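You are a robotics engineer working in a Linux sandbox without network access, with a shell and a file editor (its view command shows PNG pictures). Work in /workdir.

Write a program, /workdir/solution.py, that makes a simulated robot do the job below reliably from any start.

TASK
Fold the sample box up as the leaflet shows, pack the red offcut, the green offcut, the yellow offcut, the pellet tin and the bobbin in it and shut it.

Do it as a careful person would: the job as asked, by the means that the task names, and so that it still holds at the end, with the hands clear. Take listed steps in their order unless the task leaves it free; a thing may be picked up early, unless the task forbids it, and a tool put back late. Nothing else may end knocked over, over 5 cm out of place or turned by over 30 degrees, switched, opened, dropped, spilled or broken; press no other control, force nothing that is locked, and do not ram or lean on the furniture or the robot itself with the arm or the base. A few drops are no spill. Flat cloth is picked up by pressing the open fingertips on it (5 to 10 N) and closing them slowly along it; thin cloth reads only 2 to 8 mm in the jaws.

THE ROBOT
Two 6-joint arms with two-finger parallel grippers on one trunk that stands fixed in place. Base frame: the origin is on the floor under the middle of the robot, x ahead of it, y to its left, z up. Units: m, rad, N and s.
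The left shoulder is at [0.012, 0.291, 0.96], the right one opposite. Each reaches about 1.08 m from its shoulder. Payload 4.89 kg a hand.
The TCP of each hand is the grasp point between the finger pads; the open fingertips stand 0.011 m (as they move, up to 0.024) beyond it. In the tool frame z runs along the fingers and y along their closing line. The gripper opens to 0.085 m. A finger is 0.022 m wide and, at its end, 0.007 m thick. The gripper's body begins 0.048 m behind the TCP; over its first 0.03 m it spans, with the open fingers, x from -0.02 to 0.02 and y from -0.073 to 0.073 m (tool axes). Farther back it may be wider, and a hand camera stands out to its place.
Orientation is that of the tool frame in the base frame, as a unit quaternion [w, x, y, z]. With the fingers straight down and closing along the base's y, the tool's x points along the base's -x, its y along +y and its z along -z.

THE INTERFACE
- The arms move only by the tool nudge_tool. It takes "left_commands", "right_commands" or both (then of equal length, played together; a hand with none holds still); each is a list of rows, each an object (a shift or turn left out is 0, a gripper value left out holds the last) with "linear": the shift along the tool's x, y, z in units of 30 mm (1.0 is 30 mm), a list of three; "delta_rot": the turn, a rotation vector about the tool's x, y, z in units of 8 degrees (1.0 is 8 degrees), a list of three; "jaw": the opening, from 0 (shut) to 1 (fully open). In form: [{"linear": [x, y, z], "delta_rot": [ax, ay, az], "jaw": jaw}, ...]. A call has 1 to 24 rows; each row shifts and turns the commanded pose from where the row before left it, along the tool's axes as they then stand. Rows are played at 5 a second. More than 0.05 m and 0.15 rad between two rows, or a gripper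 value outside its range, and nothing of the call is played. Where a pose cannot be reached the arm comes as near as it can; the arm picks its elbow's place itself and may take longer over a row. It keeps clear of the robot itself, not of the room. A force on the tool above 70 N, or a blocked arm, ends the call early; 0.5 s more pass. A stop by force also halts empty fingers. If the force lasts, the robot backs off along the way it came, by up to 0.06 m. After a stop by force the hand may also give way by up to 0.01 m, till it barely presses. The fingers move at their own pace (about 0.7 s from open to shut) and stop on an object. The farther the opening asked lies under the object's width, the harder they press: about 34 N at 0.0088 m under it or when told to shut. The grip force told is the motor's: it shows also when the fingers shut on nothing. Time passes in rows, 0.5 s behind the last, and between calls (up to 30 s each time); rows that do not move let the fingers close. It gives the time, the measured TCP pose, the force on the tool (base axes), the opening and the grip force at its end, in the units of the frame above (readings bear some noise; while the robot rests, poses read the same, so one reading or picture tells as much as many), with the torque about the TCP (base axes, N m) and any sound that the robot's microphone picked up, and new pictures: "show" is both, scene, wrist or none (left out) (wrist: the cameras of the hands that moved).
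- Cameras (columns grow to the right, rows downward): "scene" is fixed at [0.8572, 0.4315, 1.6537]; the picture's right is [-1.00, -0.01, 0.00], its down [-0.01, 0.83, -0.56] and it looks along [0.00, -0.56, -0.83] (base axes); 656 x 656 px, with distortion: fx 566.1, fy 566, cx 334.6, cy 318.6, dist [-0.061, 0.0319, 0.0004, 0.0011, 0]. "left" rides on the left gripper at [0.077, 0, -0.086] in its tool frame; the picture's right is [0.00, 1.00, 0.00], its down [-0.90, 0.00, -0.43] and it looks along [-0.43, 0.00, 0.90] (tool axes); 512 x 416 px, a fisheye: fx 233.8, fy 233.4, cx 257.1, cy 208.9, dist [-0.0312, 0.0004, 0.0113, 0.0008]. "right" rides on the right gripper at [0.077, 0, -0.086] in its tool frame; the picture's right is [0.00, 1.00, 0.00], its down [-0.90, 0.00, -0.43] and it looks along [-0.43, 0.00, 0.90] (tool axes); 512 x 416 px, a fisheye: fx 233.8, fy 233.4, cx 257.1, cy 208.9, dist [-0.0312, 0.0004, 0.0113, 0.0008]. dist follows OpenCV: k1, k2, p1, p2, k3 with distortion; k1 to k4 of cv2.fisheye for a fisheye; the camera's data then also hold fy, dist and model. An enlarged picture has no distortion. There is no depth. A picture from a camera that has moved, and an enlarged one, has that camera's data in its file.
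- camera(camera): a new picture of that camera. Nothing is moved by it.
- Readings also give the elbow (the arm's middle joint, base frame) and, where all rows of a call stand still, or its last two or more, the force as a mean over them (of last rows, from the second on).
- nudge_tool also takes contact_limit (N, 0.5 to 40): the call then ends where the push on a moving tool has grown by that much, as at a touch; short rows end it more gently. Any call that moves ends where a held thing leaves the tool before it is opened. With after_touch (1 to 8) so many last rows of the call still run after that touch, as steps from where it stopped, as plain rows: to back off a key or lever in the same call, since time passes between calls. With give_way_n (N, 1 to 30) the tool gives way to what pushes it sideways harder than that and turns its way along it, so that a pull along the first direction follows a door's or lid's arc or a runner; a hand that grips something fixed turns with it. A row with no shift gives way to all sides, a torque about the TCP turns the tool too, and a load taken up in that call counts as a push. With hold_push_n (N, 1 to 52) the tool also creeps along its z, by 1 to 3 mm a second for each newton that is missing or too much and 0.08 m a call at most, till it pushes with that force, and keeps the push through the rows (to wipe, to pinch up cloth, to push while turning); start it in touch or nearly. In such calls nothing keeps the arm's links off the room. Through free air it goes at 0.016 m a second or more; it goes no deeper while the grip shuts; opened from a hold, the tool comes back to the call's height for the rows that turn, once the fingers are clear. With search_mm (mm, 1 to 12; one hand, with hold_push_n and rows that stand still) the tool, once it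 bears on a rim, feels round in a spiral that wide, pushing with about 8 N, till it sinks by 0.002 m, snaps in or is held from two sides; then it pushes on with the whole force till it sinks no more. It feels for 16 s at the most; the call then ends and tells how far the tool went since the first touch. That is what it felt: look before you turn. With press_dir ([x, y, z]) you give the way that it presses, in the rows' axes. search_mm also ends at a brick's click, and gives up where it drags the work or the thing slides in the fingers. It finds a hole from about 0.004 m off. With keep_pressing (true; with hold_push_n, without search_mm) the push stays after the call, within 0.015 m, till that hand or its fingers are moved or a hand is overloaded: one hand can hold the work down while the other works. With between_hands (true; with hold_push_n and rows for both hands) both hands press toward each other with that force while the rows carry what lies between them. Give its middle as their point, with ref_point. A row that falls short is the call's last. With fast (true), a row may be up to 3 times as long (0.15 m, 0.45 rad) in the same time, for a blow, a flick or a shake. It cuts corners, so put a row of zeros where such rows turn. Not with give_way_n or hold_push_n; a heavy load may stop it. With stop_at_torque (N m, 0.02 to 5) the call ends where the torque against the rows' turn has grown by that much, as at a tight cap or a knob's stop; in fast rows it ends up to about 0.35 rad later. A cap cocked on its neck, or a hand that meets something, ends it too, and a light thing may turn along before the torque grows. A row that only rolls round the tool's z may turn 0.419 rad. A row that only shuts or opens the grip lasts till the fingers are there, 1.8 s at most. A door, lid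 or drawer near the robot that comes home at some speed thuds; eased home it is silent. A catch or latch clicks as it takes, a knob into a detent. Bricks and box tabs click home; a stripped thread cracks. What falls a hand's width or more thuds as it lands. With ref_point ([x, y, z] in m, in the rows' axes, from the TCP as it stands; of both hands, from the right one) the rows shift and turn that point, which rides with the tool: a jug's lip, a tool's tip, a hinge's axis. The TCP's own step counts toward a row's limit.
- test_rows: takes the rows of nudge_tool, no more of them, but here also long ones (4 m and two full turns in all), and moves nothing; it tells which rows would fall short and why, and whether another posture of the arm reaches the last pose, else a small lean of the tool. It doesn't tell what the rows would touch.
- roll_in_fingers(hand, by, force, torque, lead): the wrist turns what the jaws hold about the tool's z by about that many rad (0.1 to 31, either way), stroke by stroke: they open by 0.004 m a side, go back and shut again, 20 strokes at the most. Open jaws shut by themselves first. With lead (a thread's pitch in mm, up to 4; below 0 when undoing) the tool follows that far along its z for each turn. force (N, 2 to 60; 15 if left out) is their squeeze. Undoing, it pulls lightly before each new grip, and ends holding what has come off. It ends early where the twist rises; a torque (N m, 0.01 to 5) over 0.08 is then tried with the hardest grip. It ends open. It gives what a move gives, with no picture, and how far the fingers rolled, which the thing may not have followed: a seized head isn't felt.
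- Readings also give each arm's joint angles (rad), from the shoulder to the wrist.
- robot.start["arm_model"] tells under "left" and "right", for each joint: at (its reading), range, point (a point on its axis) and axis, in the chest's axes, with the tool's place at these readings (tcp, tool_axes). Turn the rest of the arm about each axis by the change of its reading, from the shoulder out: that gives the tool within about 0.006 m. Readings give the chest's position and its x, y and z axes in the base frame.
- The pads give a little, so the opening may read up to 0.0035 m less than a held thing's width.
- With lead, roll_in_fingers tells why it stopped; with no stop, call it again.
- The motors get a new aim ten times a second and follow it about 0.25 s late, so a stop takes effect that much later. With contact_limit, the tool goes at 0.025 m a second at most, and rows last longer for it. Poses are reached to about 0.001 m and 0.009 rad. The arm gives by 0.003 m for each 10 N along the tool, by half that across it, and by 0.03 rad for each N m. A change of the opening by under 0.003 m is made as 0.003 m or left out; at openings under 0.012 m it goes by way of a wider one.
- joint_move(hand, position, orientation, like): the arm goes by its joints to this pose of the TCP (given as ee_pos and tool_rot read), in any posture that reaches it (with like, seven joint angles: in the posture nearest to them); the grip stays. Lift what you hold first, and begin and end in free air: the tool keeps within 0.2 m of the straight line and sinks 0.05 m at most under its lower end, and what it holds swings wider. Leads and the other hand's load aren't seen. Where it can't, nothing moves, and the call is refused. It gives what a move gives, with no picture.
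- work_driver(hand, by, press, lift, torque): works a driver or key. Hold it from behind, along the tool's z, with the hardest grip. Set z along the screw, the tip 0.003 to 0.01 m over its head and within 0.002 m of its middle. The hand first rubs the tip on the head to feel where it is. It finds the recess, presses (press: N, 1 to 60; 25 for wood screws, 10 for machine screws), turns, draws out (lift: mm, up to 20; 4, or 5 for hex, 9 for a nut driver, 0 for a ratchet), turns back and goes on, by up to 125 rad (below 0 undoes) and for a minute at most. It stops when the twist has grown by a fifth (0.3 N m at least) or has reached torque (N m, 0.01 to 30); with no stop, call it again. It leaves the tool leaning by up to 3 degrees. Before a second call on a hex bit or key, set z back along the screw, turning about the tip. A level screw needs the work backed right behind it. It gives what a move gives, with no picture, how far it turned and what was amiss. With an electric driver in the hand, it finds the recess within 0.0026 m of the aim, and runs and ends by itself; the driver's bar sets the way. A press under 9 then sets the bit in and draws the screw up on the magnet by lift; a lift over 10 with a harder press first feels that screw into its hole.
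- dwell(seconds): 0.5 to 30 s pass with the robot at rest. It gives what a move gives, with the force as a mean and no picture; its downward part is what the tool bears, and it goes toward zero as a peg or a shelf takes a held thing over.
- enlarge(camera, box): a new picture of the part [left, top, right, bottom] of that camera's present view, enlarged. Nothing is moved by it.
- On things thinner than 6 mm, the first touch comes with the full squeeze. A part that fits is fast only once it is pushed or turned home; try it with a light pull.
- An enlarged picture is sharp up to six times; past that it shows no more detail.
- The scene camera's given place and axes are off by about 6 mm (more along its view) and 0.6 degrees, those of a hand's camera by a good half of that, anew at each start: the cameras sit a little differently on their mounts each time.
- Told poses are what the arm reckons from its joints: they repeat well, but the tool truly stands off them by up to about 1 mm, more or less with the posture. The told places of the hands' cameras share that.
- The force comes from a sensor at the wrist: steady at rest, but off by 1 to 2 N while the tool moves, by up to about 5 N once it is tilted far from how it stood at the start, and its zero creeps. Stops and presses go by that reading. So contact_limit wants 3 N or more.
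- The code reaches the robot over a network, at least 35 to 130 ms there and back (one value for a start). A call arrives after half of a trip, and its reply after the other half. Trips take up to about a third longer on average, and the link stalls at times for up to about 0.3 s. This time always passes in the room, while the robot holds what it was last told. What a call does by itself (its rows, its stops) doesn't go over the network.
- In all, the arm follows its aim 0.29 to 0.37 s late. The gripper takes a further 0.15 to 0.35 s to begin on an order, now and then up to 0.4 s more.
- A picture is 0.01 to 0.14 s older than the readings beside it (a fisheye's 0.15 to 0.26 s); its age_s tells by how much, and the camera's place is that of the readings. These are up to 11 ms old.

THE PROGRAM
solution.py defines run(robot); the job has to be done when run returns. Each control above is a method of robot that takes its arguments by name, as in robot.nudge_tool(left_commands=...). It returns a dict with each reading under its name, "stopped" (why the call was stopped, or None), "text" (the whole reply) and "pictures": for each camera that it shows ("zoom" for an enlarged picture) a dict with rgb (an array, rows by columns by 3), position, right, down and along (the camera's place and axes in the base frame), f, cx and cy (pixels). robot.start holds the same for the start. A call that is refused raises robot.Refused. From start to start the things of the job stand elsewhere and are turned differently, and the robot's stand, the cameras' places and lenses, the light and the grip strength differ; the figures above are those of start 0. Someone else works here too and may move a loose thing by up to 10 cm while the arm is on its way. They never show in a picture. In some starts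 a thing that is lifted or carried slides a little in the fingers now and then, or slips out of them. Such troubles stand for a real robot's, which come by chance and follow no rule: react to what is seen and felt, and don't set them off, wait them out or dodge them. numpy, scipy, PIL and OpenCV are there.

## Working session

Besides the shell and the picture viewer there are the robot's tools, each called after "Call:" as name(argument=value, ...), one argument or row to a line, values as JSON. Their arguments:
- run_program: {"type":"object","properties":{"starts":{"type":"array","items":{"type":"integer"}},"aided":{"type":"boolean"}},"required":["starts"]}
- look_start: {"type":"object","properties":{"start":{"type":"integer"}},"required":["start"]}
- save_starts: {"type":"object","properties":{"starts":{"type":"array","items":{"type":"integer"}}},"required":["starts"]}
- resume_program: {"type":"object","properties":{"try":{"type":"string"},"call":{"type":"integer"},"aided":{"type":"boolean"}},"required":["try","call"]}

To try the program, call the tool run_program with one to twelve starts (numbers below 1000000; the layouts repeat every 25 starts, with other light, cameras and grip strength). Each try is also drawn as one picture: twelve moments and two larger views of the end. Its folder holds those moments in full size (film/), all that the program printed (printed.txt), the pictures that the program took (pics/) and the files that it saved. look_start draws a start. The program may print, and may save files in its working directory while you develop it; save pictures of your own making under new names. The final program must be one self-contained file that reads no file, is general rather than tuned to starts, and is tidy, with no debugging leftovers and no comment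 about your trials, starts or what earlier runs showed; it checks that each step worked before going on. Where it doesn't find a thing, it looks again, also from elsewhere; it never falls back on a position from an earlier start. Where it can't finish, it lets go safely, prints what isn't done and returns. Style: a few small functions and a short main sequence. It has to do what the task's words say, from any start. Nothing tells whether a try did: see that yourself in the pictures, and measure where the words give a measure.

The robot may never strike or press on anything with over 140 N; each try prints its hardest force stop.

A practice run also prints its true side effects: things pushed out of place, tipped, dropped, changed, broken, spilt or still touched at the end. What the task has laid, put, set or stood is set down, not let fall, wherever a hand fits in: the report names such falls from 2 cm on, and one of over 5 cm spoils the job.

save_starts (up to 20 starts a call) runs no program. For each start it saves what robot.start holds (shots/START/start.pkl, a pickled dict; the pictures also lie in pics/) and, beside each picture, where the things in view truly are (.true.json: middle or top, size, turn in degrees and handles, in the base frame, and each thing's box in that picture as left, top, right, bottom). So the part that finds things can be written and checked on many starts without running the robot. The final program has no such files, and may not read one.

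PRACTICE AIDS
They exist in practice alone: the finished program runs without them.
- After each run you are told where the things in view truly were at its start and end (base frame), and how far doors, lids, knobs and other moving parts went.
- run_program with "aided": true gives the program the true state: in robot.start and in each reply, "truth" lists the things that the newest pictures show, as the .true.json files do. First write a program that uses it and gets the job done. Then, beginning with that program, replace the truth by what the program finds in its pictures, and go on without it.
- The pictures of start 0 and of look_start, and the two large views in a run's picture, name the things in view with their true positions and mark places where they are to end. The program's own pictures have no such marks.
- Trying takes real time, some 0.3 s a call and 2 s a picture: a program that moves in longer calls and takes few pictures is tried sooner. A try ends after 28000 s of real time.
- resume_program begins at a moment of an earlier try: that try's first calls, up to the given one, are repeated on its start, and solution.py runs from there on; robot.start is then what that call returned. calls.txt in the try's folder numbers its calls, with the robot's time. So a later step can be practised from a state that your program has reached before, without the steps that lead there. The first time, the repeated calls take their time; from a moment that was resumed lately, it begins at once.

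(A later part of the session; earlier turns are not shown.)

```bash
cd /workdir; cat dev/lib0.py; echo ------; cat dev/e17.py; echo ------; cat dev/e18.py; echo -----; cat dev/vt.py; echo ----; cat dev/sheet.py
```

```text
import numpy as np, cv2, pickle, time
from scipy.spatial.transform import Rotation as Rot
np.set_printoptions(suppress=True, precision=4, linewidth=200)
A = lambda *v: np.array(v, float)
def unit(v): v=np.asarray(v,float); return v/np.linalg.norm(v)
def rot(axis, deg): return Rot.from_rotvec(unit(axis)*np.radians(deg)).as_matrix()
def quat2R(q): return Rot.from_quat([q[1],q[2],q[3],q[0]]).as_matrix()
def frame(z, y):
    z=unit(z); y=np.asarray(y,float); y=unit(y-z*(y@z)); return np.column_stack([np.cross(y,z),y,z])
DOWN=frame((0,0,-1),(0,1,0))
def tip_len(w): return 0.024-0.0568+np.sqrt(0.0571**2-(w/2-0.0059)**2)
TABLE=0.74
class Box:
    def __init__(s,c,yaw): s.c=A(c[0],c[1],TABLE); s.yaw=yaw; s.R=rot((0,0,1),yaw)
    def p(s,x,y,z): return s.c+s.R@A(x,y,z)/1000
    def loc(s,p): return s.R.T@(np.asarray(p)-s.c)*1000
    def tip(s,xyz,R,w=0,off=(0,0)):
        """TCP pose with the fingertip point (off = tool x,y in mm) at xyz (box frame, mm)"""
        Q=s.R@R
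        return s.p(*xyz)-Q@A(off[0]/1000,off[1]/1000,tip_len(w)),Q
PIV={'left side':(-91.3,0),'right side':(91.3,0),'front wall':(0,-81.5),'back wall':(0,81.5),'lid':(0,130.5),'lid flap':(0,283.5),'left lid wing':(-86.8,207.2),'right lid wing':(86.8,207.2),'wall top':(0,-130.4),'inner wall':(0,-137.5)}
def true_box(truth):
    T={t['name'].replace('sample box','').strip():t for t in truth}; b=T['']
    a=[(0,0)]; w=[b['centre'][:2]]
    for n,v in PIV.items():
        if n in T and abs(T[n]['pivot'][2]-0.7415)<0.0011: a.append(v); w.append(T[n]['pivot'][:2])
    a=np.array(a)/1000; w=np.array(w); za=(a-a.mean(0))@[1,1j]; zw=(w-w.mean(0))@[1,1j]
    num=np.sum(zw*np.conj(za))+0.004*np.exp(1j*np.radians(b['yaw'])); yaw=np.angle(num)
    c=w.mean(0)@[1,1j]-(a.mean(0)@[1,1j])*np.exp(1j*yaw)
    return Box((c.real,c.imag),np.degrees(yaw))
def tr(r,tag=''):
    T=r.get('truth') or []
    o=[]
    for t in T:
        n=t['name'].replace('sample box','').strip()
        if n=='': o.append(f"box{t['centre']} y{t['yaw']} t{t['tilt']}")
        elif 'now' in t: o+=[f"{''.join(w[0] for w in n.split()) if ' ' in n else n}={t['now']:.0f}"]*(abs(t['now'])>1.5)
    print('  ',tag,' '.join(sorted(o)))
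class Rig:
    def __init__(s, robot):
        s.r=robot; s.last=robot.start; s.cmd={}; s.jaw={}
        for h in ('left','right'): s.sync(h); s.jaw[h]=min(1,s.last[h+'_grip_width']/0.085)
    def pose(s,h): return np.array(s.last[h+'_ee_pos']), quat2R(s.last[h+'_tool_rot'])
    def force(s,h): return np.array(s.last[h+'_ft_force'])
    def sync(s,h): s.cmd[h]=s.pose(h)
    def rows(s,h,way,step,turn):
        p,R=s.cmd[h]; out=[]
        for w in way:
            q,Q=np.asarray(w[0],float),w[1]; jaw=w[2] if len(w)>2 else None
            rv=Rot.from_matrix(R.T@Q).as_rotvec()
            n=max(1,int(np.ceil(np.linalg.norm(q-p)/step-1e-6)),int(np.ceil(np.linalg.norm(rv)/turn-1e-6)))
            d=(q-p)/n; dR=Rot.from_rotvec(rv/n).as_matrix()
            for i in range(n):
                row={'linear':(R.T@d/0.03).tolist(),'delta_rot':(np.degrees(rv/n)/8).tolist()}
                if jaw is not None: row['jaw']=float(jaw); s.jaw[h]=jaw
                p=p+d; R=R@dR; out.append((row,p,R))
        return out
    def go(s,left=None,right=None,step=0.04,turn=0.14,**kw):
        plan={h:s.rows(h,w,step,turn) for h,w in (('left',left),('right',right)) if w}
        n=max(map(len,plan.values()))
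        for h,v in plan.items(): v+= [({},v[-1][1],v[-1][2])]*(n-len(v))
        for i in range(0,n,24):
            s.last=s.r.nudge_tool(**{h+'_commands':[x[0] for x in v[i:i+24]] for h,v in plan.items()},**kw)
            if s.last['stopped']:
                print('STOP',s.last['stopped'][:200])
                for h in plan: s.sync(h)
                return False
            for h,v in plan.items():
                s.cmd[h]=v[i:i+24][-1][1:]
                e=s.err(h)
                if np.linalg.norm(e[0])>9 or e[1]>3: print('OFF',h,e,s.last['text'][:0])
                if np.linalg.norm(e[0])>35 or e[1]>6: raise SystemExit
            for l in s.last['text'].splitlines():
                if any(k in l for k in ('sound','click','heard','short','thud','microph')): print('>>',l[:200])
        return True
    def err(s,h):
        p,R=s.pose(h); q,Q=s.cmd[h]
        return np.round((p-q)*1000,1), round(float(np.degrees(np.linalg.norm(Rot.from_matrix(R.T@Q).as_rotvec()))),2)
    def st(s,tag=''):
        print(tag,'t=%.1f'%s.last['time'],*[f"{h[0]}:e{s.err(h)[0]} F{np.round(s.force(h),1)}" for h in ('left','right')])
    def zoom(s,cam,pt,half):
        c=s.r.start['pictures']['scene'] if 'scene' in s.r.start.get('pictures',{}) else None
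        if c is None: c=s.r.camera(camera='scene')['pictures']['scene']; s.r.start.setdefault('pictures',{})['scene']=c
        q=np.asarray(pt)-c['position']; z=q@c['along']; u=c['cx']+c['f']*(q@c['right'])/z; v=c['cy']+c['f']*(q@c['down'])/z; r=half*c['f']/z
        return s.r.enlarge(camera='scene',box=[int(max(0,u-r)),int(max(0,v-r)),int(min(655,u+r)),int(min(655,v+r))])

def tilt(axis,deg,R): return rot(axis,deg)@R
def tipat(g,h,B,w=0,off=(0,0)):
    p,R=g.pose(h); return B.loc(p+R@A(off[0]/1000,off[1]/1000,tip_len(w)))
def look(g,h,tag=''):
    r=g.r.camera(camera=h); tr(r,tag)
    return true_box(r['truth'])
def hold(g,h,B,xy,R,force,z0=8,w=0,via=()):
    g.go(**{h:[*via,(*B.tip((*xy,70),R,w),w/0.085),B.tip((*xy,z0),R,w)]})
    press(g,h,force)
def press(g,h,force):
    g.go(**{h:[g.cmd[h]]*3},hold_push_n=force,keep_pressing=True,press_dir=(g.cmd[h][1].T@A(0,0,-1)).tolist()); g.sync(h)
def lift_off(g,h,dz=0.08):
    g.sync(h); p,R=g.cmd[h]; g.go(**{h:[(p+A(0,0,dz),R)]}); g.sync(h)
class Crease:
    """hinge through point o (box frame, mm), panel lies along u; the hand's camera looks from side cam"""
    def __init__(s,B,o,u,cam,lean=4,w=0.085):
        s.B=B; s.o=A(*o,1.5); s.u=A(*u,0); s.w=w; s.lean=lean
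        s.y=np.cross(A(0,0,-1),A(*cam,0)); s.sg=np.sign(s.y@s.u); s.off=(0,s.sg*w*500)
    def at(s,d,z,lean=None,w=None,inner=False):
        lean=np.radians(s.lean if lean is None else lean); w=s.w if w is None else w
        R=frame(-s.u*np.sin(lean)-A(0,0,1)*np.cos(lean),s.y)
        return (*s.B.tip(s.o+s.u*d+A(0,0,z-1.5),R,w,(0,s.sg*w*500*(-1 if inner else 1))),w/0.085)
    def arc(s,r,a,dz=0,**k): return s.at(r*np.cos(np.radians(a)),1.5+r*np.sin(np.radians(a))+dz,**k)
    def where(s,g,h): q=tipat(g,h,s.B,s.w,s.off); return np.round(A((q-s.o)@s.u,q[2]),1)
def pry(g,h,C,L,top=50,d0=0):
    at=lambda r,a: C.at(d0+r*np.cos(np.radians(a)),1.5+r*np.sin(np.radians(a)))
    g.go(**{h:[C.at(d0+L+8,70),C.at(d0+L+8,7)]}); f0=g.force(h)
    g.go(**{h:[C.at(d0+L+8,-2.5),C.at(d0+L+1,-2.5),C.at(d0+L-7,-2.5)]+[at(L-7,a) for a in range(0,top+1,5)]},step=0.005)
    print('pry',np.round(C.B.R.T@(g.force(h)-f0),1),C.where(g,h))
    g.go(**{h:[at(L,top-8),at(L+6,top-20),C.at(d0+L+6,3)]},step=0.01)
def side(g,h,C):
    pry(g,h,C,49.2)
    g.go(**{h:[C.at(45,4),C.at(41,9),C.at(34,14),C.at(19,22),C.at(4,29),C.at(-10,33),C.arc(37,115)]},step=0.012)
    g.go(**{h:[C.arc(37,a) for a in range(118,166,3)]},contact_limit=5); d,z=C.where(g,h); print('limit',d,z)
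    g.go(**{h:[C.at(d-3,z-3)]*22}); g.st('over'); ang(g,(h,),'held')
    g.go(**{h:[C.at(-5,33),C.at(22,33),C.at(22,75)]},step=0.012)
def ear(g,h,B,sx,sy,z=20,end=-6):
    R=frame((0,0,-1),np.cross(A(0,0,-1),A(0,sy,0)))
    P=lambda a,b,zz=z: B.tip((sx*(93-a),sy*(78+b),zz),R)
    g.go(**{h:[(*P(-34,38,75),0),P(-34,38)]})
    g.go(**{h:[P(-10,38),P(10,40),P(26,34),P(36,20),P(38,end)]+[P(38,end)]*2},step=0.015); ang(g,(h,),'bent')
    g.go(**{h:[P(38,12),P(38,20,75)]},step=0.015)
def front_up(g,h,B):
    C=Crease(B,(0,-81.5),(0,-1),(-1,0))
    g.go(**{h:[C.at(90,110)]})
    pry(g,h,C,55,d0=48.5)
    D=lambda r,a,lean: C.at(48.5+r*np.cos(np.radians(a)),r*np.sin(np.radians(a)),lean)
    g.go(**{h:[D(51,3,4)]+[D(48-a/8,a,4+a/6) for a in range(8,65,8)]+[C.at(54,30,18),C.at(58,18,32),C.at(56,6,40)]},step=0.008); ang(g,(h,),'hook')
    g.go(**{h:[C.at(50,6,40)]+[C.arc(49,a,lean=40) for a in range(10,51,8)]},step=0.006); ang(g,(h,),'50')
    g.go(**{h:[C.arc(47,60,lean=40),C.arc(43,70,lean=40),C.arc(38,80,lean=40),C.at(1,30,40)]+[C.at(1,30,40)]*15},step=0.006); ang(g,(h,),'90')
    g.go(**{h:[C.at(30,30,30),C.at(70,45,10),C.at(75,110,0)]},step=0.015)
def ang(g,cams=('right',),tag=''):
    T={}
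    for c in cams:
        for t in g.r.camera(camera=c)['truth']: T[t['name']]=t
    tr({'truth':list(T.values())},tag)
def two_tips(B,PA,PB,lean=0):
    """outer tip edges of the two fingers at PA (X<0) and PB (X>0), box frame mm; camera on the lid side"""
    PA,PB=A(*PA),A(*PB); w=min(85,np.linalg.norm(PB-PA)-13)/1000
    R=frame(np.cross(unit(PB-PA),A(0,-1,0)),PB-PA); R=rot(R[:,1],-lean)@R
    return (*B.tip((PA+PB)/2,R,w),w/0.085)
def ear_pt(sx,s,Y=87,dz=0,a=50,h=40.5):
    s=np.radians(s); return (sx*(91.3+h*np.cos(s)-a*np.sin(s)),Y,1.5+h*np.sin(s)+a*np.cos(s)+dz)
def clamp_ears(g,B,force=9,s0=73):
    far=A(*ear_pt(1,s0,dz=9))-A(*ear_pt(-1,91))
    one=lambda s,dz=0: two_tips(B,ear_pt(-1,s,dz=dz),A(*ear_pt(-1,s,dz=dz))+far)
    g.go(left=[one(s0,60),one(s0,8)]); f0=g.force('left')
    def rep(t): print(t,np.round(B.R.T@(g.force('left')-f0),1),g.last['left_grip_width']); ang(g,('left',))
    g.go(left=[one(s0,-3)],step=0.004); rep('A0'); g.go(left=[one(s,-3) for s in range(s0,92,3)],step=0.005); rep('A')
    g.go(left=[two_tips(B,ear_pt(-1,91,dz=-3),ear_pt(1,s0,dz=dz)) for dz in (3,0,-3)]+[two_tips(B,ear_pt(-1,91,dz=-3),ear_pt(1,s,dz=-3)) for s in range(s0,92,2)],step=0.005); rep('B')
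    press(g,'left',force); rep('pressed')
def wzoom(g,h,pt,half_deg=14):
    c=g.r.camera(camera=h); tr(c,'z'); c=c['pictures'][h]
    q=np.asarray(pt)-c['position']; x,y,z=q@c['right'],q@c['down'],q@c['along']; th=np.arctan2(np.hypot(x,y),z); k=c['f']*th/np.hypot(x,y)
    u,v=c['cx']+k*x,c['cy']+k*y; r=c['f']*np.radians(half_deg)
    return g.r.enlarge(camera=h,box=[int(max(0,u-r)),int(max(0,v-r)),int(min(511,u+r)),int(min(415,v+r))])
def flatten(g,h,B,o,u,cam,L,hold_rows=15):
    C=Crease(B,o,u,cam); g.go(**{h:[C.at(L+8,110)]})
    pry(g,h,C,L); ang(g,(h,),'pried')
    K=Crease(B,o,u,cam,lean=0,w=0)
    g.go(**{h:[C.at(L+14,40),C.at(L+14,60)]})
    g.go(**{h:[K.at(L+18,60)]*4+[K.at(L+18,3)]}); f0=g.force(h)
    g.go(**{h:[K.at(*p) for p in [(51,6),(46,11),(36,17),(24,22),(12,27),(0,28),(-12,23),(-20,16)]]},step=0.01); print(np.round(B.R.T@(g.force(h)-f0),1),K.where(g,h)); ang(g,(h,),'mid')
    g.go(**{h:[K.at(-24,8),K.at(-25,0)]+[K.at(-25,0)]*hold_rows},step=0.005); print(np.round(B.R.T@(g.force(h)-f0),1),K.where(g,h)); ang(g,(h,),'flat')
    g.go(**{h:[K.at(-20,16),K.at(-8,28),K.at(10,32),K.at(30,32),K.at(30,80)]},step=0.012); ang(g,(h,),'rest')
def lid_pose(B,bw,lid):
    """rotation and origin of the lid (box frame), lid coordinates: y from the lid hinge, z out of its inner face"""
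    return rot((1,0,0),bw+lid), A(0,81.5,1.5)+rot((1,0,0),bw)@A(0,49,0)
def wing_grip(B,bw,lid,up=0,w=0,pre=45):
    Q,o=lid_pose(B,bw,lid); R=rot((0,1,0),6)@tilt((1,0,0),-pre,frame((0,0,-1),(1,0,0)))
    p=A(-86.8+3.5,95,17)-R[:,2]*up
    return (*B.tip(o+Q@p,Q@R,0.003),w/85)
def ear_pose(B,sx,sy,xi,y,w,z=33):
    """inner pad at |X|=xi, middle of the finger at |Y|=y"""
    R=frame((0,0,-1),np.cross(A(0,0,-1),A(0,sy,0)))
    return (*B.tip((sx*(xi+w/2),sy*y,z),R,w/1000),w/85)
def lid_push(B,a,fwd=0,dz=0,r=135):
    bw,lid=min(a,90),max(a-90,0); Q,o=lid_pose(B,bw,lid); R=frame((0,0,-1),(1,0,0))
    c=o+Q@A(0,r,-1.5); e=o+Q@A(0,154.5,-1.5)
    y=max(c[1],e[1]) ; z=min(c[2],e[2]-15) if a<90 else c[2]
    return (*B.tip((0,y+11-fwd,z+dz),R),0)
------
def run(robot):
    g=Rig(robot); h='left'
    B=look(g,h); f0=A(0,0,0)
    def rep(t):
        print(t,np.round(B.R.T@(g.force(h)-f0),1),g.err(h)[0],np.round(g.force('right')-f1,1)); ang(g,(h,'right'))
        if np.linalg.norm(g.force(h))>35: raise SystemExit
    R=frame((0,0,-1),(1,0,0)); RH=tilt((1,0,0),25,frame((0,0,-1),(-1,0,0)))
    g.go(left=[(*B.tip((0,100,230),R),0),B.tip((0,300,220),R),B.tip((0,300,130),R),lid_push(B,28)]); 
    g.go(right=[(*B.tip((0,-130,100),RH,0.085),1),B.tip((0,-110,15),RH,0.085),B.tip((0,-97,15),RH,0.085)]); f0=g.force(h); f1=g.force('right')
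    g.go(left=[lid_push(B,a) for a in range(32,91,4)],step=0.02); rep(90)
    g.go(left=[lid_push(B,a,fwd=3) for a in range(94,111,4)],step=0.02); rep(110)
    for seg in ((114,141),(144,161),(163,171),(173,178),(179,182)):
        g.go(left=[lid_push(B,a,fwd=4) for a in range(*seg,2)],step=0.02); rep(seg)
    for dz in (-5,-10): g.go(left=[lid_push(B,180,fwd=4,dz=dz)]*3,step=0.003); rep(dz)
    g.go(left=[lid_push(B,180,fwd=4,dz=60)],step=0.008); rep('rest'); g.zoom('scene',B.p(0,0,30),0.2)
------
def run(robot):
    g=Rig(robot); h='left'; g.jaw['left']=0
    B=look(g,h); f0=A(0,0,0); f1=g.force('right')
    def rep(t):
        T={t['name'][11:]:t['now'] for c in ('left','right','scene') for t in g.r.camera(camera=c)['truth'] if 'now' in t}
        print(t,np.round(B.R.T@(g.force(h)-f0),1),g.err(h)[0],np.round(g.force('right')-f1,1),{k:T.get(k) for k in ('back wall','lid','lid flap','left lid wing','left back ear')})
        if np.linalg.norm(g.force(h))>35: raise SystemExit
    for fwd in (8,12,16): g.go(left=[lid_push(B,180,fwd=fwd,dz=-10)]*3,step=0.003); rep(fwd)
    g.go(left=[lid_push(B,180,fwd=16,dz=-16)]*3,step=0.003); rep('down');  g.zoom('scene',B.p(0,0,30),0.2)
    g.go(left=[lid_push(B,180,fwd=16,dz=20)],step=0.006); rep('rest')
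-----
import json,glob,pickle,time,sys
exec(open('/workdir/src/a_geometry.py').read()+open('/workdir/src/b_vision.py').read())
np.set_printoptions(suppress=True,precision=2,linewidth=200)
def loadpic(f):
    c=json.load(open(f[:-4]+'.json')); c['rgb']=cv2.imread(f)[:,:,::-1].copy(); return c
PIV={'left side':(-91.3,0),'right side':(91.3,0),'front wall':(0,-81.5),'back wall':(0,81.5),'lid':(0,130.5),'lid flap':(0,283.5),'left lid wing':(-86.8,207.2),'right lid wing':(86.8,207.2),'wall top':(0,-130.4),'inner wall':(0,-137.5)}
def true_pose(truth):
    T={t['name'].replace('sample box','').strip():t for t in truth}; b=T['']
    a=[(0,0)]; w=[b['centre'][:2]]
    for n,v in PIV.items():
        if n in T and abs(T[n]['pivot'][2]-0.7415)<0.0011: a.append(v); w.append(T[n]['pivot'][:2])
    a=np.array(a)/1000; w=np.array(w); za=(a-a.mean(0))@[1,1j]; zw=(w-w.mean(0))@[1,1j]
    num=np.sum(zw*np.conj(za))+0.004*np.exp(1j*np.radians(b['yaw'])); yaw=np.angle(num)
    c=w.mean(0)@[1,1j]-(a.mean(0)@[1,1j])*np.exp(1j*yaw)
    return vec(1000*c.real,1000*c.imag,np.degrees(yaw))
def draw(view,box,k=3,reach=3):
    im=cv2.resize(view.picture['rgb'][:,:,::-1],None,fx=k,fy=k,interpolation=cv2.INTER_CUBIC); fr=box.frames()
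    P=lambda p: tuple(np.round(((p+.5)*k-.5)*16).astype(int))
    for n,flat,px,nm in view.edge_matches(box,reach):
        for a,b in zip(view.project(flat@fr[n][0].T+fr[n][1]),px):
            cv2.circle(im,P(b),24,(0,255,0),-1,cv2.LINE_AA,4); cv2.circle(im,P(a),16,(0,0,255),-1,cv2.LINE_AA,4)
    return im
----
import sys,glob,cv2,numpy as np
# usage: sheet.py run cols size [pattern/indices...]
d=sorted(glob.glob(f'/workdir/runs/{int(sys.argv[1]):03d}_*'))[0]; cols=int(sys.argv[2]); S=int(sys.argv[3])
fs=[f for f in sorted(glob.glob(d+'/pics/*.png')) if not f.split('/')[-1].startswith('000')]
if len(sys.argv)>4:
    sel=[]
    for a in sys.argv[4:]:
        if a[0].isdigit() and ':' in a or a.startswith(':') or a.startswith('-'):
            lo,hi=(a.split(':')+[''])[:2]; sel+=fs[int(lo) if lo else None:int(hi) if hi else None]
        else: sel+=[f for f in fs if a in f.split('/')[-1]]
    fs=sel
ims=[]
for f in fs:
    im=cv2.imread(f); k=S/max(im.shape[:2]); im=cv2.resize(im,None,fx=k,fy=k,interpolation=cv2.INTER_AREA)[:S,:S]
    g=np.clip((im/255.)**0.8*255*1.1,0,255).astype(np.uint8)
    im=cv2.copyMakeBorder(g,0,S-im.shape[0],0,S-im.shape[1],0); cv2.putText(im,f.split('/')[-1][:-4],(3,14),0,0.5,(0,255,255),1); ims.append(im)
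while len(ims)%cols: ims.append(np.zeros((S,S,3),np.uint8))
cv2.imwrite('/workdir/pics/sheet.png',np.vstack([np.hstack(ims[i:i+cols]) for i in range(0,len(ims),cols)]))
print(len(fs),'pictures')
```

View /workdir/start0/pics/000_scene.png

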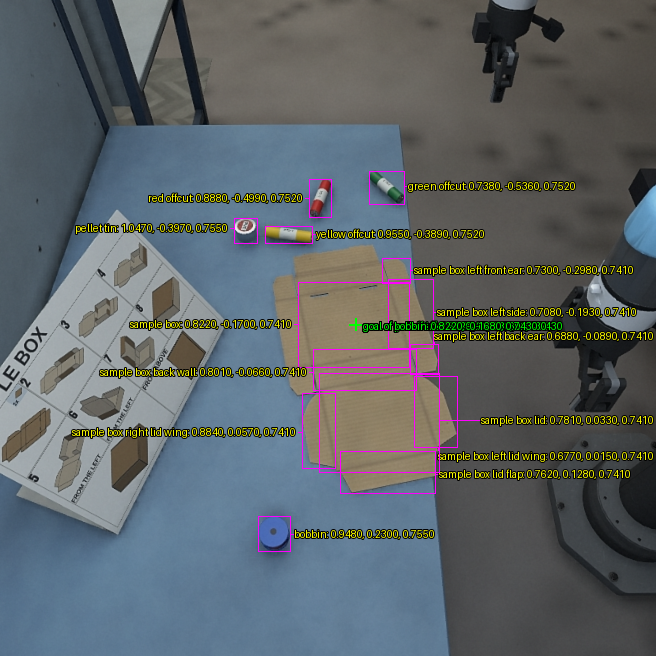

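```bash
cd /workdir; ls pics | head -80; ls runs/002_start0/pics runs/003_start8/pics runs/004_start6/pics; cat dev/e15.py dev/e16.py
```

```text
blank.png
blank_raw.png
grid0.png
grid1.png
grip.png
leaf.png
sheet.png
tops.png
runs/002_start0/pics:
000_left.json
000_left.png
000_right.json
000_right.png
000_scene.json
000_scene.png
001_zoom.json
001_zoom.png
002_zoom.json
002_zoom.png
003_zoom.json
003_zoom.png
004_zoom.json
004_zoom.png
005_zoom.json
005_zoom.png
006_zoom.json
006_zoom.png
007_zoom.json
007_zoom.png
008_zoom.json
008_zoom.png
009_zoom.json
009_zoom.png
010_zoom.json
010_zoom.png
011_zoom.json
011_zoom.png
012_zoom.json
012_zoom.png
013_zoom.json
013_zoom.png

runs/003_start8/pics:
000_left.json
000_left.png
000_right.json
000_right.png
000_scene.json
000_scene.png
001_zoom.json
001_zoom.png
002_zoom.json
002_zoom.png
003_zoom.json
003_zoom.png
004_zoom.json
004_zoom.png
005_zoom.json
005_zoom.png
006_zoom.json
006_zoom.png
007_zoom.json
007_zoom.png
008_zoom.json
008_zoom.png
009_zoom.json
009_zoom.png
010_zoom.json
010_zoom.png
011_zoom.json
011_zoom.png

runs/004_start6/pics:
000_left.json
000_left.png
000_right.json
000_right.png
000_scene.json
000_scene.png
003_zoom.json
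003_zoom.png
006_zoom.json
006_zoom.png
008_zoom.json
008_zoom.png
011_zoom.json
011_zoom.png
def run(robot):
    g=Rig(robot); h='left'; g.jaw['right']=0
    B=look(g,'right'); f0=A(0,0,0)
    def rep(t):
        print(t,np.round(B.R.T@(g.force(h)-f0),1),g.err(h)[0]); ang(g,(h,'right'))
        if np.linalg.norm(g.force(h))>35: raise SystemExit
    g.sync('right'); p,R=g.cmd['right']; g.go(right=[(p+A(0,0,0.03),R),(p+A(0,-0.02,0.095),R)],step=0.02); g.sync('right'); RH=B.R.T@R
    g.go(right=[B.tip((0,-130,85),RH),B.tip((0,-110,15),RH)]); g.go(right=[B.tip((0,-96,15),RH)]); rep('R')
    for seg in ((114,141),(144,161),(163,171),(173,178),(179,182)):
        g.go(left=[lid_push(B,a,fwd=4) for a in range(*seg,2)],step=0.02); rep(seg)
    for dz in (-5,-10): g.go(left=[lid_push(B,180,fwd=4,dz=dz)]*3,step=0.003); rep(dz)
    g.go(left=[lid_push(B,180,fwd=4,dz=60)],step=0.008); rep('rest'); g.zoom('scene',B.p(0,0,30),0.2)
START={'stopped': None, 'time': 0.0, 'left_ee_pos': [0.552, 0.0964, 1.0479], 'left_tool_rot': [0.0, 0.0, 1.0, 0.0], 'left_ft_force': [0.0, 0.0, 0.0], 'left_wrist_torque': [0.0, 0.0, 0.0], 'left_grip_width': 0.0852, 'left_grip_force': 0.1, 'left_joint angles': [0.353, 0.215, 0.0, 1.576, 1.791, 1.571, 0.351], 'left_elbow': [0.1431, 0.382, 1.3752], 'right_ee_pos': [0.6511, -0.3334, 1.071], 'right_tool_rot': [0.0, 0.0, 1.0, 0.0], 'right_ft_force': [0.0, 0.0, 0.0], 'right_wrist_torque': [0.0, 0.0, 0.0], 'right_grip_width': 0.0852, 'right_grip_force': 0.1, 'right_joint angles': [-0.08, 0.225, 0.0, 1.503, 1.728, 1.571, -0.08], 'right_elbow': [0.1551, -0.4211, 1.3741], 'chest position': [0.0001, -0.0001, 0.9601], 'chest axes': [[1.0, -0.0002, 0.0], [0.0002, 1.0, 0.0], [0.0, 0.0, 1.0]], 'arm_model': {'left': {'at': [0.35186, 0.21502, 0.0, 1.57533, 1.79001, 1.57027,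 0.35151], 'range': [[-2.96706, 2.96706], [-1.65806, 1.95477], [0.0, 0.0], [0.03491, 2.86234], [-1.15192, 4.76475], [-2.96706, 2.96706], [-3.05433, 3.05433]], 'point': [[0.06, 0.42, 0.0], [0.0125, 0.2905, 0.0], [0.0125, 0.2905, 0.0], [0.1427, 0.3822, 0.4152], [0.5019, 0.2504, 0.3299], [0.4581, 0.1311, 0.3299], [0.5519, 0.0966, 0.2299]], 'axis': [[0.0, 0.0, -1.0], [0.3446, 0.9388, 0.0], [0.0, 0.0, 0.0], [0.3446, 0.9388, 0.0], [-0.3446, -0.9388, 0.0], [0.9388, -0.3446, -0.0002], [0.0003, 0.0004, 1.0]], 'slides': [False, False, False, False, False, False, False], 'tcp': [0.5519, 0.0966, 0.0878], 'tool_axes': [[-1.0, 0.0004, 0.0003], [0.0004, 1.0, -0.0004], [-0.0003, -0.0004, -1.0]]}, 'right': {'at': [-0.08063, 0.22497, 0.0, 1.5022, 1.72805, 1.57062, -0.08081], 'range': [[-2.96706, 2.96706], [-1.65806, 1.95477], [0.0, 0.0], [0.03491, 2.86234], [-1.15192, 4.76475], [-2.96706, 2.96706], [-3.05433, 3.05433]], 'point': [[0.06, -0.42, 0.0], [0.0711, -0.2824, 0.0], [0.0711, -0.2824, 0.0], [0.1551, -0.4207, 0.4143], [0.5411, -0.4518, 0.3532], [0.5513, -0.3252, 0.3532], [0.651, -0.3333, 0.2533]], 'axis': [[0.0, 0.0, 1.0], [0.0805, 0.9968, 0.0], [0.0, 0.0, 0.0], [0.0805, 0.9968, 0.0], [-0.0805, -0.9968, 0.0], [-0.9968, 0.0805, -0.0008], [0.0008, 0.0002, -1.0]], 'slides': [False, False, False, False, False, False, False], 'tcp': [0.6511, -0.3332, 0.1112], 'tool_axes': [[-1.0, -0.0003, -0.0008], [-0.0003, 1.0, 0.0002], [0.0008, 0.0002, -1.0]]}}}
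ITEMS={'red offcut':((0.86,-0.315),91),'green offcut':((0.988,-0.199),-66),'yellow offcut':((0.872,-0.437),-87),'pellet tin':((1.072,-0.335),0),'bobbin':((0.903,0.484),0)}
SLOT={'red offcut':(-26,44),'green offcut':(-26,4),'yellow offcut':(-26,-36),'pellet tin':(53,-30),'bobbin':(53,32)}
def items(r): B=Box((0.730,-0.066),4); print([(t['name'][:3],B.loc(t['centre']).round().tolist(),t['yaw'],t['tilt']) for t in r['truth'] if 'centre' in t and not t['name'].startswith('sample box ') and abs(B.loc(t['centre'])[:2]).max()<100])
def run(robot):
    g=Rig(robot); arms={h:Arm(START,h) for h in ('left','right')}; g.jaw['right']=0
    lift_off(g,'right',0.12)
    B=Box((0.730,-0.066),4)
    p,R=g.cmd['left']; g.go(left=[(p+A(0,0.05,0.08),R),(A(0.7,0.35,0.95),DOWN,1)],right=[B.tip((0,-100,170),DOWN)])
    B=look(g,'right')
    for n,(xy,yaw) in ITEMS.items():
        h='left' if n=='bobbin' else 'right'
        if h=='left': g.go(right=[(A(0.7,-0.35,0.95),DOWN,1)])
        off='offcut' in n
        if not off: yaw=np.degrees(np.arctan2(xy[1]-(0.42 if h=='left' else -0.42),xy[0]-0.06))
        yaw=(yaw+90)%180-90
        best=None
        for tl,ph in sorted([(a,b) for a in range(0,50,5) for b in ((0,-5,5,-10,10,-15,15,-20,20) if off else (0,))],key=lambda v:v[0]+abs(v[1])):
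            R=rot((0,0,1),yaw)@rot((1,0,0),ph)@rot((0,1,0),-tl)@DOWN
            if all(arms[h].ik(A(*xy,TABLE+z)+A(0.015,0,0),R) is not None for z in (0.02,0.06)): break
        Rp=B.R@rot((0,1,0),-tl)@DOWN; print(n,tl,ph)
        w=0.024 if off else 0.045
        c=A(*xy,TABLE+(0.012 if off else 0.015)); depth=0.007 if off else 0.005
        tcp=lambda c,R: c+R[:,2]*(depth-tip_len(w))
        g.go(**{h:[(tcp(c,R)+A(-0.03,0,0.1),R,(w+0.03)/0.085)]})
        g.go(**{h:[(tcp(c,R)+A(0,0,0.04),R)]}); g.go(**{h:[(tcp(c,R),R)]},step=0.015); f0=g.force(h)
        g.go(**{h:[(tcp(c,R),R,0)]*3}); print(n,'grip',g.last[h+'_grip_width'],g.last[h+'_grip_force'],g.force(h)-f0)
        g.go(**{h:[(tcp(c,R)+A(-0.02,0,0.06),R),(tcp(c,R)+A(-0.05,0,0.13),R)]+[(tcp(c,R)+A(-0.05,0,0.13),R)]*3}); print('  weight',g.force(h)-f0)
        d=B.p(*SLOT[n],3+(12 if off else 15))
        g.go(**{h:[(tcp(d,Rp)+A(0,0,0.13),Rp)]}); items(g.r.camera(camera=h))
        g.go(**{h:[(tcp(d,Rp)+A(0,0,0.012),Rp)]},step=0.02); g.go(**{h:[(tcp(d,Rp)+A(0,0,0.0005),Rp)]},step=0.005); print('  down',g.force(h)-f0)
        g.go(**{h:[(tcp(d,Rp)+A(0,0,0.0005),Rp,(w+0.008)/0.085)]*4}); g.go(**{h:[(tcp(d,Rp)+A(0,0,0.13),Rp)]},step=0.02)
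        items(g.r.camera(camera=h))
    g.zoom('scene',B.p(0,0,30),0.2)
```

View /workdir/pics/leaf.png

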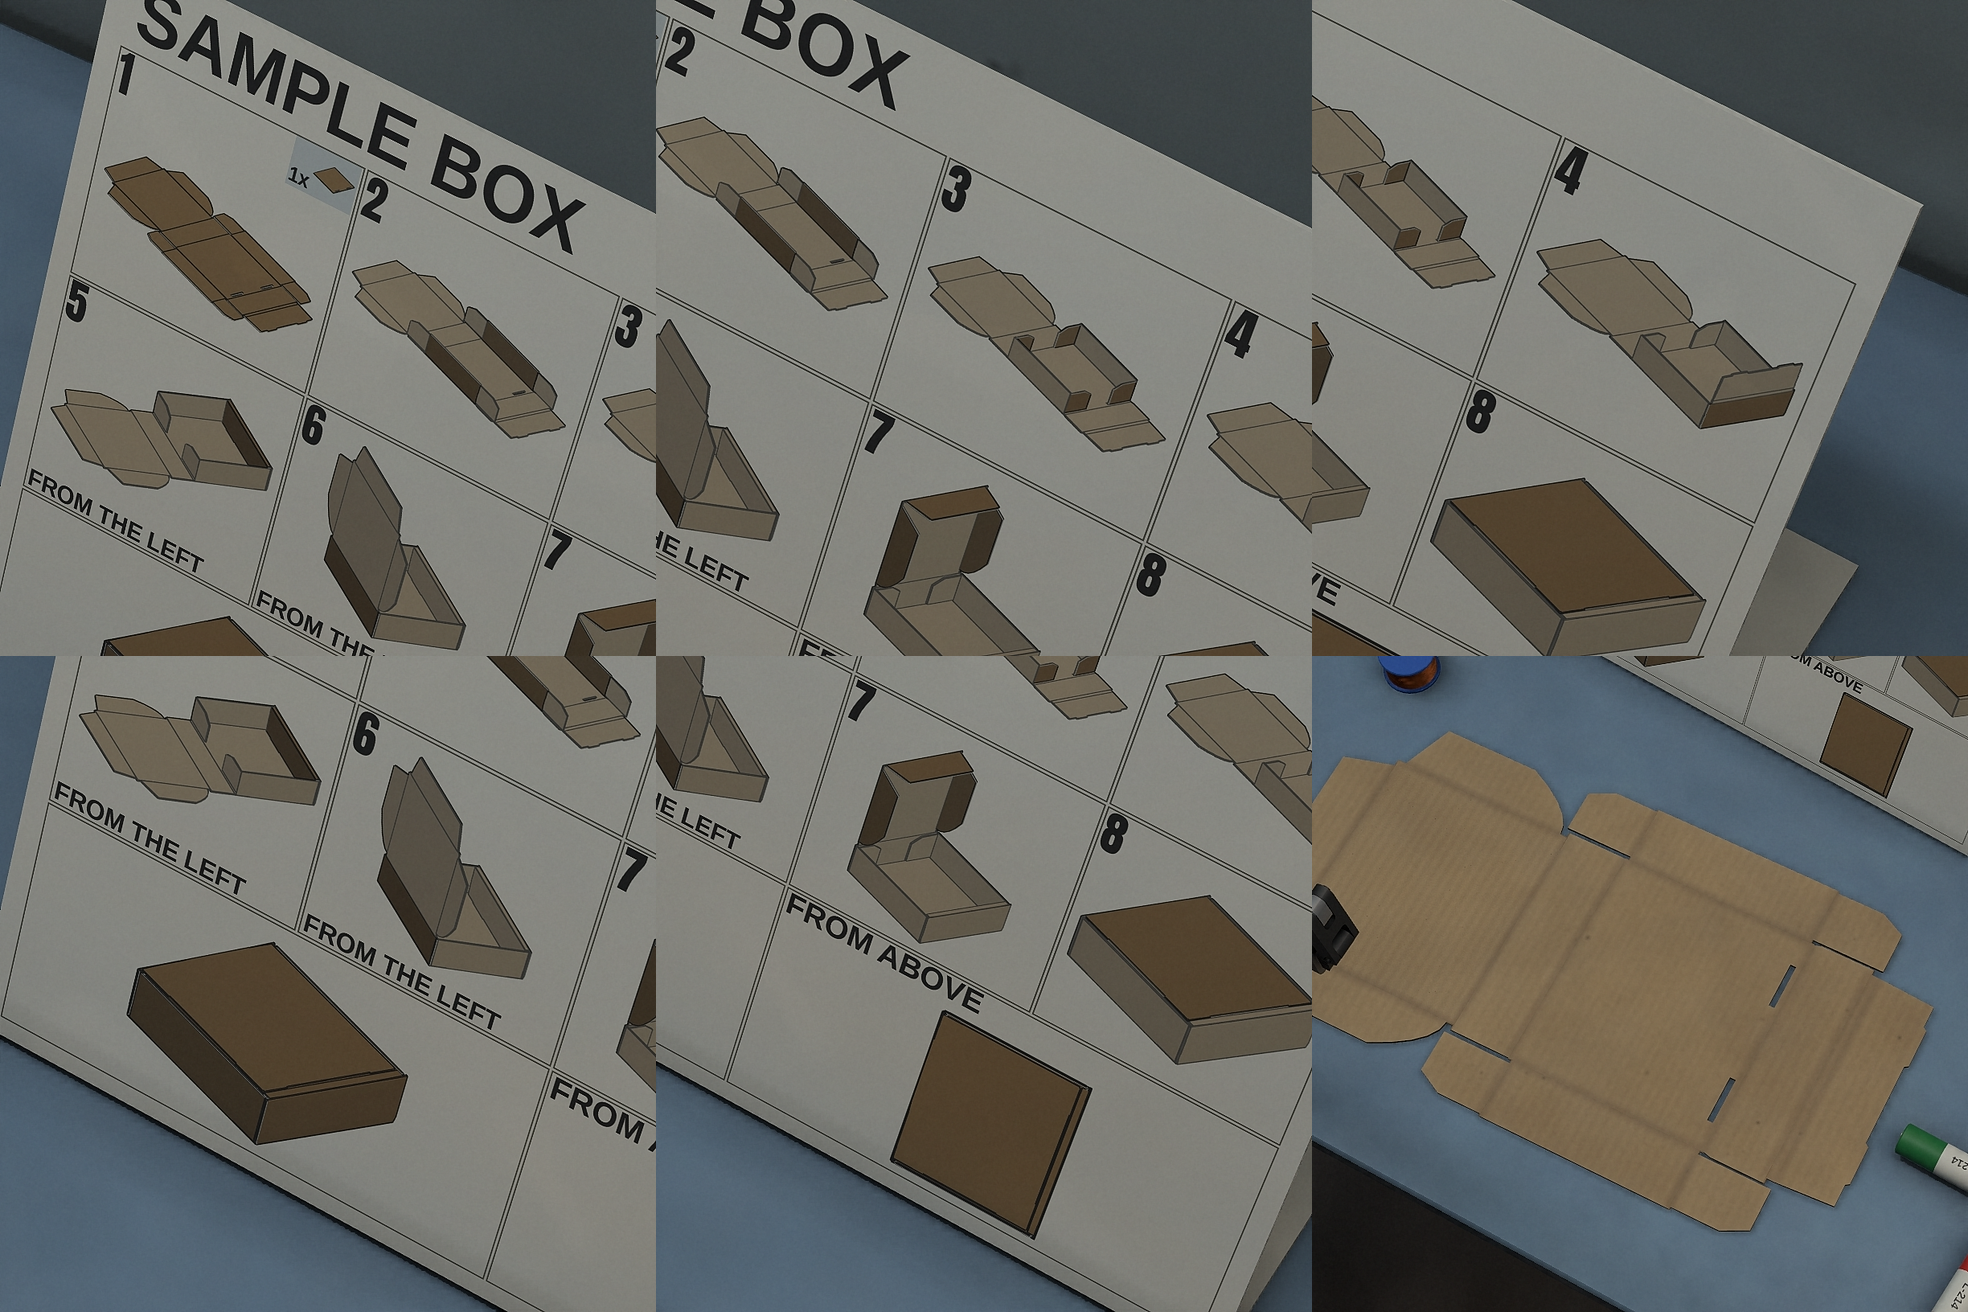

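```bash
cd /workdir; cat runs/054_start6/printed.txt | tail -40; echo; cat runs/053_start6/printed.txt | tail -40; cat shots/0/pics/*scene.true.json | head -c 3500; ls shots/0 shots/0/pics
```

```text
    box[0.728, -0.07, 0.741] y5.0 t0 fw=90 iw=85 lf=98 lid=92 llw=96 ls=91 rlw=98 rs=91 wt=94
8 [-2.6  5.8 13.2] [0.8 1.2 3.3] [-0.1 -0.3 -0.5] {'back wall': 90.9, 'lid': 92.1, 'lid flap': 104.1, 'left lid wing': 96.0, 'left back ear': None}
12 [-2.6  9.  12.2] [1.4 2.  3.2] [ 0.8 -3.3  0.1] {'back wall': 90.9, 'lid': 92.1, 'lid flap': None, 'left lid wing': 96.0, 'left back ear': None}
16 [-0.1 12.  12.6] [1.6 3.4 3.1] [ 0.1 -6.4  0. ] {'back wall': 91.0, 'lid': 92.0, 'lid flap': None, 'left lid wing': 96.1, 'left back ear': None}
OFF left (array([1.6, 3.1, 8.9]), 0.73) 
down [-3.  14.8 23.5] [1.6 3.1 8.9] [ 0.7 -6.7 -1.3] {'back wall': 91.2, 'lid': 91.8, 'lid flap': 104.6, 'left lid wing': 96.2, 'left back ear': None}
rest [-0.2 -0.2 -0.1] [-0.3 -0.1 -3.7] [ 0.7 -1.6  0.2] {'back wall': 87.9, 'lid': 85.8, 'lid flap': 98.5, 'left lid wing': 96.3, 'left back ear': None}

    box[0.728, -0.07, 0.741] y5.0 t0 bw=32 fw=90 iw=85 lbe=97 rbe=94 rlw=98 rs=91 wt=94
90 [1.  0.3 0.6] [0.6 0.8 0.2] [ 0.  -0.1  0.1]
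    box[0.728, -0.07, 0.741] y5.0 t0 fw=90 iw=85 lf=99 lid=7 llw=96 ls=91 rlw=98 rs=91 wt=94
110 [0.4 0.7 0.2] [-0.4  0.2 -0.3] [ 0.  -0.1  0.1]
    box[0.728, -0.07, 0.741] y5.0 t0 fw=90 iw=85 lf=99 lid=20 llw=96 ls=91 rlw=98 rs=91 wt=94
(114, 141) [-0.5  0.2  1.6] [-0.1  0.4  0.5] [-0.4  0.1  0.3]
    box[0.728, -0.07, 0.741] y5.0 t0 fw=90 iw=85 lf=99 lid=50 llw=96 ls=91 rlw=98 rs=91 wt=94
(144, 161) [0.7 0.2 0.8] [-0.3 -0.1  0.8] [0.1 0.3 0.4]
    box[0.728, -0.07, 0.741] y5.0 t0 fw=90 iw=85 lf=99 lid=69 llw=96 ls=91 rlw=98 rs=91 wt=94
(163, 171) [-0.1  0.1  1.1] [-0.3 -0.1  0.7] [-0.2  0.   0. ]
    box[0.728, -0.07, 0.741] y5.0 t0 fw=90 iw=85 lf=98 lid=78 llw=96 ls=91 rlw=98 rs=91 wt=94
(173, 178) [ 0.2 -0.7  0.9] [-0.2  0.6  0.4] [ 0.  -0.1  0.3]
    box[0.728, -0.07, 0.741] y5.0 t0 fw=90 iw=85 lf=98 lid=86 llw=96 ls=91 rlw=98 rs=91 wt=94
(179, 182) [ 0.5 -0.5  1. ] [-0.3  0.6  0.6] [ 0.1 -0.1  0.2]
    box[0.728, -0.07, 0.741] y5.0 t0 fw=90 iw=85 lf=98 lid=90 llw=96 ls=91 rlw=98 rs=91 wt=94
-5 [ 0.6 -0.4  1.3] [-0.2  0.7  0.5] [0.1 0.3 0.4]
    box[0.728, -0.07, 0.741] y5.0 t0 fw=90 iw=85 lf=98 lid=92 llw=96 ls=91 rlw=98 rs=91 wt=94
-10 [-0.9  0.5  7.6] [-0.4  0.7  4.1] [0.2 0.1 0.5]
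    box[0.728, -0.07, 0.741] y5.0 t0 fw=90 iw=85 lf=98 lid=92 llw=96 ls=91 rlw=98 rs=91 wt=94
rest [ 0.7 -0.1  0.3] [-0.5  0.5  0.3] [ 0.   0.2 -0.1]
    box[0.728, -0.07, 0.741] y5.0 t0 fw=90 iw=85 lf=98 lid=72 llw=96 ls=91 rlw=98 rs=91 wt=94
{"time_s": 0.0, "things": [{"name": "sample box", "centre": [0.822, -0.17, 0.741], "size": [0.183, 0.163, 0.003], "yaw": 11.0, "tilt": 0, "foot_top_z": [0.74, 0.743], "box": [298, 282, 409, 367]}, {"name": "red offcut", "centre": [0.888, -0.499, 0.752], "size": [0.1, 0.024, 0.024], "yaw": -105.0, "tilt": 0, "foot_top_z": [0.74, 0.764], "box": [309, 179, 331, 217]}, {"name": "sample box inside", "top": [0.822, -0.168, 0.743], "size": [0.156, 0.126], "yaw": 11.0}, {"name": "green offcut", "centre": [0.738, -0.536, 0.752], "size": [0.1, 0.024, 0.024], "yaw": 127.0, "tilt": 0, "foot_top_z": [0.74, 0.764], "box": [369, 171, 404, 204]}, {"name": "yellow offcut", "centre": [0.955, -0.389, 0.752], "size": [0.1, 0.024, 0.024], "yaw": -10.0, "tilt": 0, "foot_top_z": [0.74, 0.764], "box": [265, 226, 312, 243]}, {"name": "pellet tin", "centre": [1.047, -0.397, 0.755], "size": [0.044, 0.044, 0.03], "yaw": 80.0, "tilt": 0, "foot_top_z": [0.74, 0.77], "box": [234, 218, 257, 243]}, {"name": "bobbin", "centre": [0.948, 0.23, 0.755], "size": [0.046, 0.046, 0.03], "yaw": 84.0, "tilt": 0, "foot_top_z": [0.74, 0.77], "box": [258, 516, 290, 551]}, {"name": "sample box left lid wing", "centre": [0.677, 0.015, 0.741], "handles": [[0.661, 0.023, 0.741]], "moves": "turns", "axis": [-0.2, 0.98, 0.0], "pivot": [0.696, 0.016, 0.741], "now": 0.0, "shut_open": [90.0, 0.0], "box": [414, 376, 457, 447]}, {"name": "sample box lid flap", "centre": [0.762, 0.128, 0.741], "handles": [[0.759, 0.14, 0.741]], "moves": "turns", "axis": [0.98, 0.2, 0.0], "pivot": [0.766, 0.108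, 0.741], "now": 0.0, "shut_open": [90.0, 0.0], "box": [340, 451, 435, 493]}, {"name": "sample box left back ear", "centre": [0.688, -0.089, 0.741], "handles": [[0.693, -0.067, 0.741]], "moves": "turns", "axis": [0.98, 0.2, 0.0], "pivot": [0.692, -0.117, 0.741], "now": 0.0, "shut_open": [90.0, 0.0], "box": [410, 344, 438, 374]}, {"name": "sample box lid", "centre": [0.781, 0.033, 0.741], "moves": "turns", "axis": [0.98, 0.2, 0.0], "pivot": [0.796, -0.042, 0.741], "now": -0.0, "shut_open": [90.0, 0.0], "box": [319, 373, 439, 472]}, {"name": "sample box left front ear", "centre": [0.73, -0.298, 0.741], "handles": [[0.744, -0.319, 0.741]], "moves": "turns", "axis": [-0.98, -0.2, 0.0], "pivot": [0.723, -0.27, 0.741], "now": -0.0, "shut_open": [90.0, 0.0], "box": [382, 258, 410, 283]}, {"name": "sample box back wall", "centre": [0.801, -0.066, 0.741], "moves": "turns", "axis": [0.98, 0.2, 0.0], "pivot": [0.806, -0.09, 0.741], "now": -0.0, "shut_open": [90.0, 0.0], "box": [313, 349, 416, 390]}, {"name": "sample box left side", "centre": [0.708, -0.193, 0.741], "moves": "turns", "axis": [-0.2, 0.98, 0.0], "pivot": [0.733, -0.188, 0.741], "now": 0.0, "shut_open": [90.0, 0.0], "box": [388, 279, 433, 348]}, {"name": "sample box right lid wing", "centre": [0.884, 0.057, 0.741], "handles": [[0.896, 0.071, 0.741]], "moves": "turns", "axis": [0.2, -0.98, 0.0], "pivot": [0.866, 0.05, 0.741], "now": 0.0, "shut_open": [90.0, 0.0], "box": [302, 393, 335, 468]}]}shots/0:
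pics
start.pkl

shots/0/pics:
000_left.json
000_left.png
000_left.true.json
000_right.json
000_right.png
000_right.true.json
000_scene.json
000_scene.png
000_scene.true.json
```

```bash
cd /workdir; cat > /tmp/l.py <<'E'
import json,glob,numpy as np
for s in range(12):
    T={}
    for f in glob.glob(f'/workdir/shots/{s}/pics/*.true.json'):
        for t in json.load(open(f))['things']: T[t['name']]=t
    o=[]
    for n in ('sample box','red offcut','green offcut','yellow offcut','pellet tin','bobbin'):
        t=T.get(n)
        o.append(f"{n[:3]}({t['centre'][0]*1000:4.0f},{t['centre'][1]*1000:4.0f},{t['yaw']:4.0f})" if t else n[:3]+' none')
    print(s,*o,[k for k in T if not k.startswith('sample box') and 'offcut' not in k and k not in('pellet tin','bobbin')])
E
python3 /tmp/l.py; python3 - <<'E'
import cv2,numpy as np
ims=[cv2.resize(cv2.imread(f'/workdir/shots/{s}/pics/000_scene.png'),(480,480),interpolation=cv2.INTER_AREA) for s in range(12)]
cv2.imwrite('/workdir/pics/sheet.png',np.vstack([np.hstack(ims[i:i+4]) for i in (0,4,8)]))
E
```

```text
0 sam( 822,-170,  11) red( 888,-499,-105) gre( 738,-536, 127) yel( 955,-389, -10) pel(1047,-397,  80) bob( 948, 230,  84) []
1 sam( 829,  -8,  -3) red( 706,-338, -75) gre( 985,-192,-164) yel(1027,-373, 110) pel( 928,-323,  16) bob( 738, 343, 169) []
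2 sam( 788,  26, -15) red( 945,-212, -83) gre(1026,-245, -93) yel( 676,-388, -93) pel( 754,-354, 151) bob( 743, 525,  64) []
3 sam( 793, -43,  27) red( 864,-269,-174) gre( 747,-351, 155) yel(1002,-229, 126) pel( 971,-328,-123) bob( 832, 447, 151) []
4 sam( 789,  86,  14) red( 843,-242, -67) gre( 635,-114,  84) yel( 747,-262,  76) pel( 945,-186,  21) bob( 752, 514, -49) []
5 sam( 796, -42,  15) red( 629,-299, -78) gre( 846,-313,  55) yel( 978,-264, -22) pel( 982,-388, -44) bob( 806, 379, -71) []
6 sam( 720, -67,   6) red( 860,-315,  91) gre( 988,-199, -66) yel( 872,-437, -87) pel(1072,-335, 130) bob( 903, 484,  98) []
7 sam( 793, -91, -18) red( 943,-480,-101) gre( 770,-380,-103) yel( 861,-381,  74) pel(1107,-281, 172) bob( 967, 319, 113) []
8 sam( 806, -90,   2) red( 706,-387, 175) gre( 792,-348,  89) yel( 979,-363,-172) pel( 887,-540,  42) bob( 960, 233, 175) []
9 sam( 796,  21, -17) red( 921,-354, -99) gre( 804,-366,-125) yel( 659,-224,  71) pel( 881,-250,  40) bob( 792, 391, -14) []
10 sam( 797,-114, -14) red( 726,-403,  46) gre( 874,-320,-132) yel( 977,-311,  41) pel( 830,-444, 136) bob( 825, 391,-117) []
11 sam( 766, -72, -10) red( 895,-326,  33) gre( 727,-332,  91) yel(1073,-359,  34) pel( 669,-271,-109) bob( 763, 338, -58) []
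```

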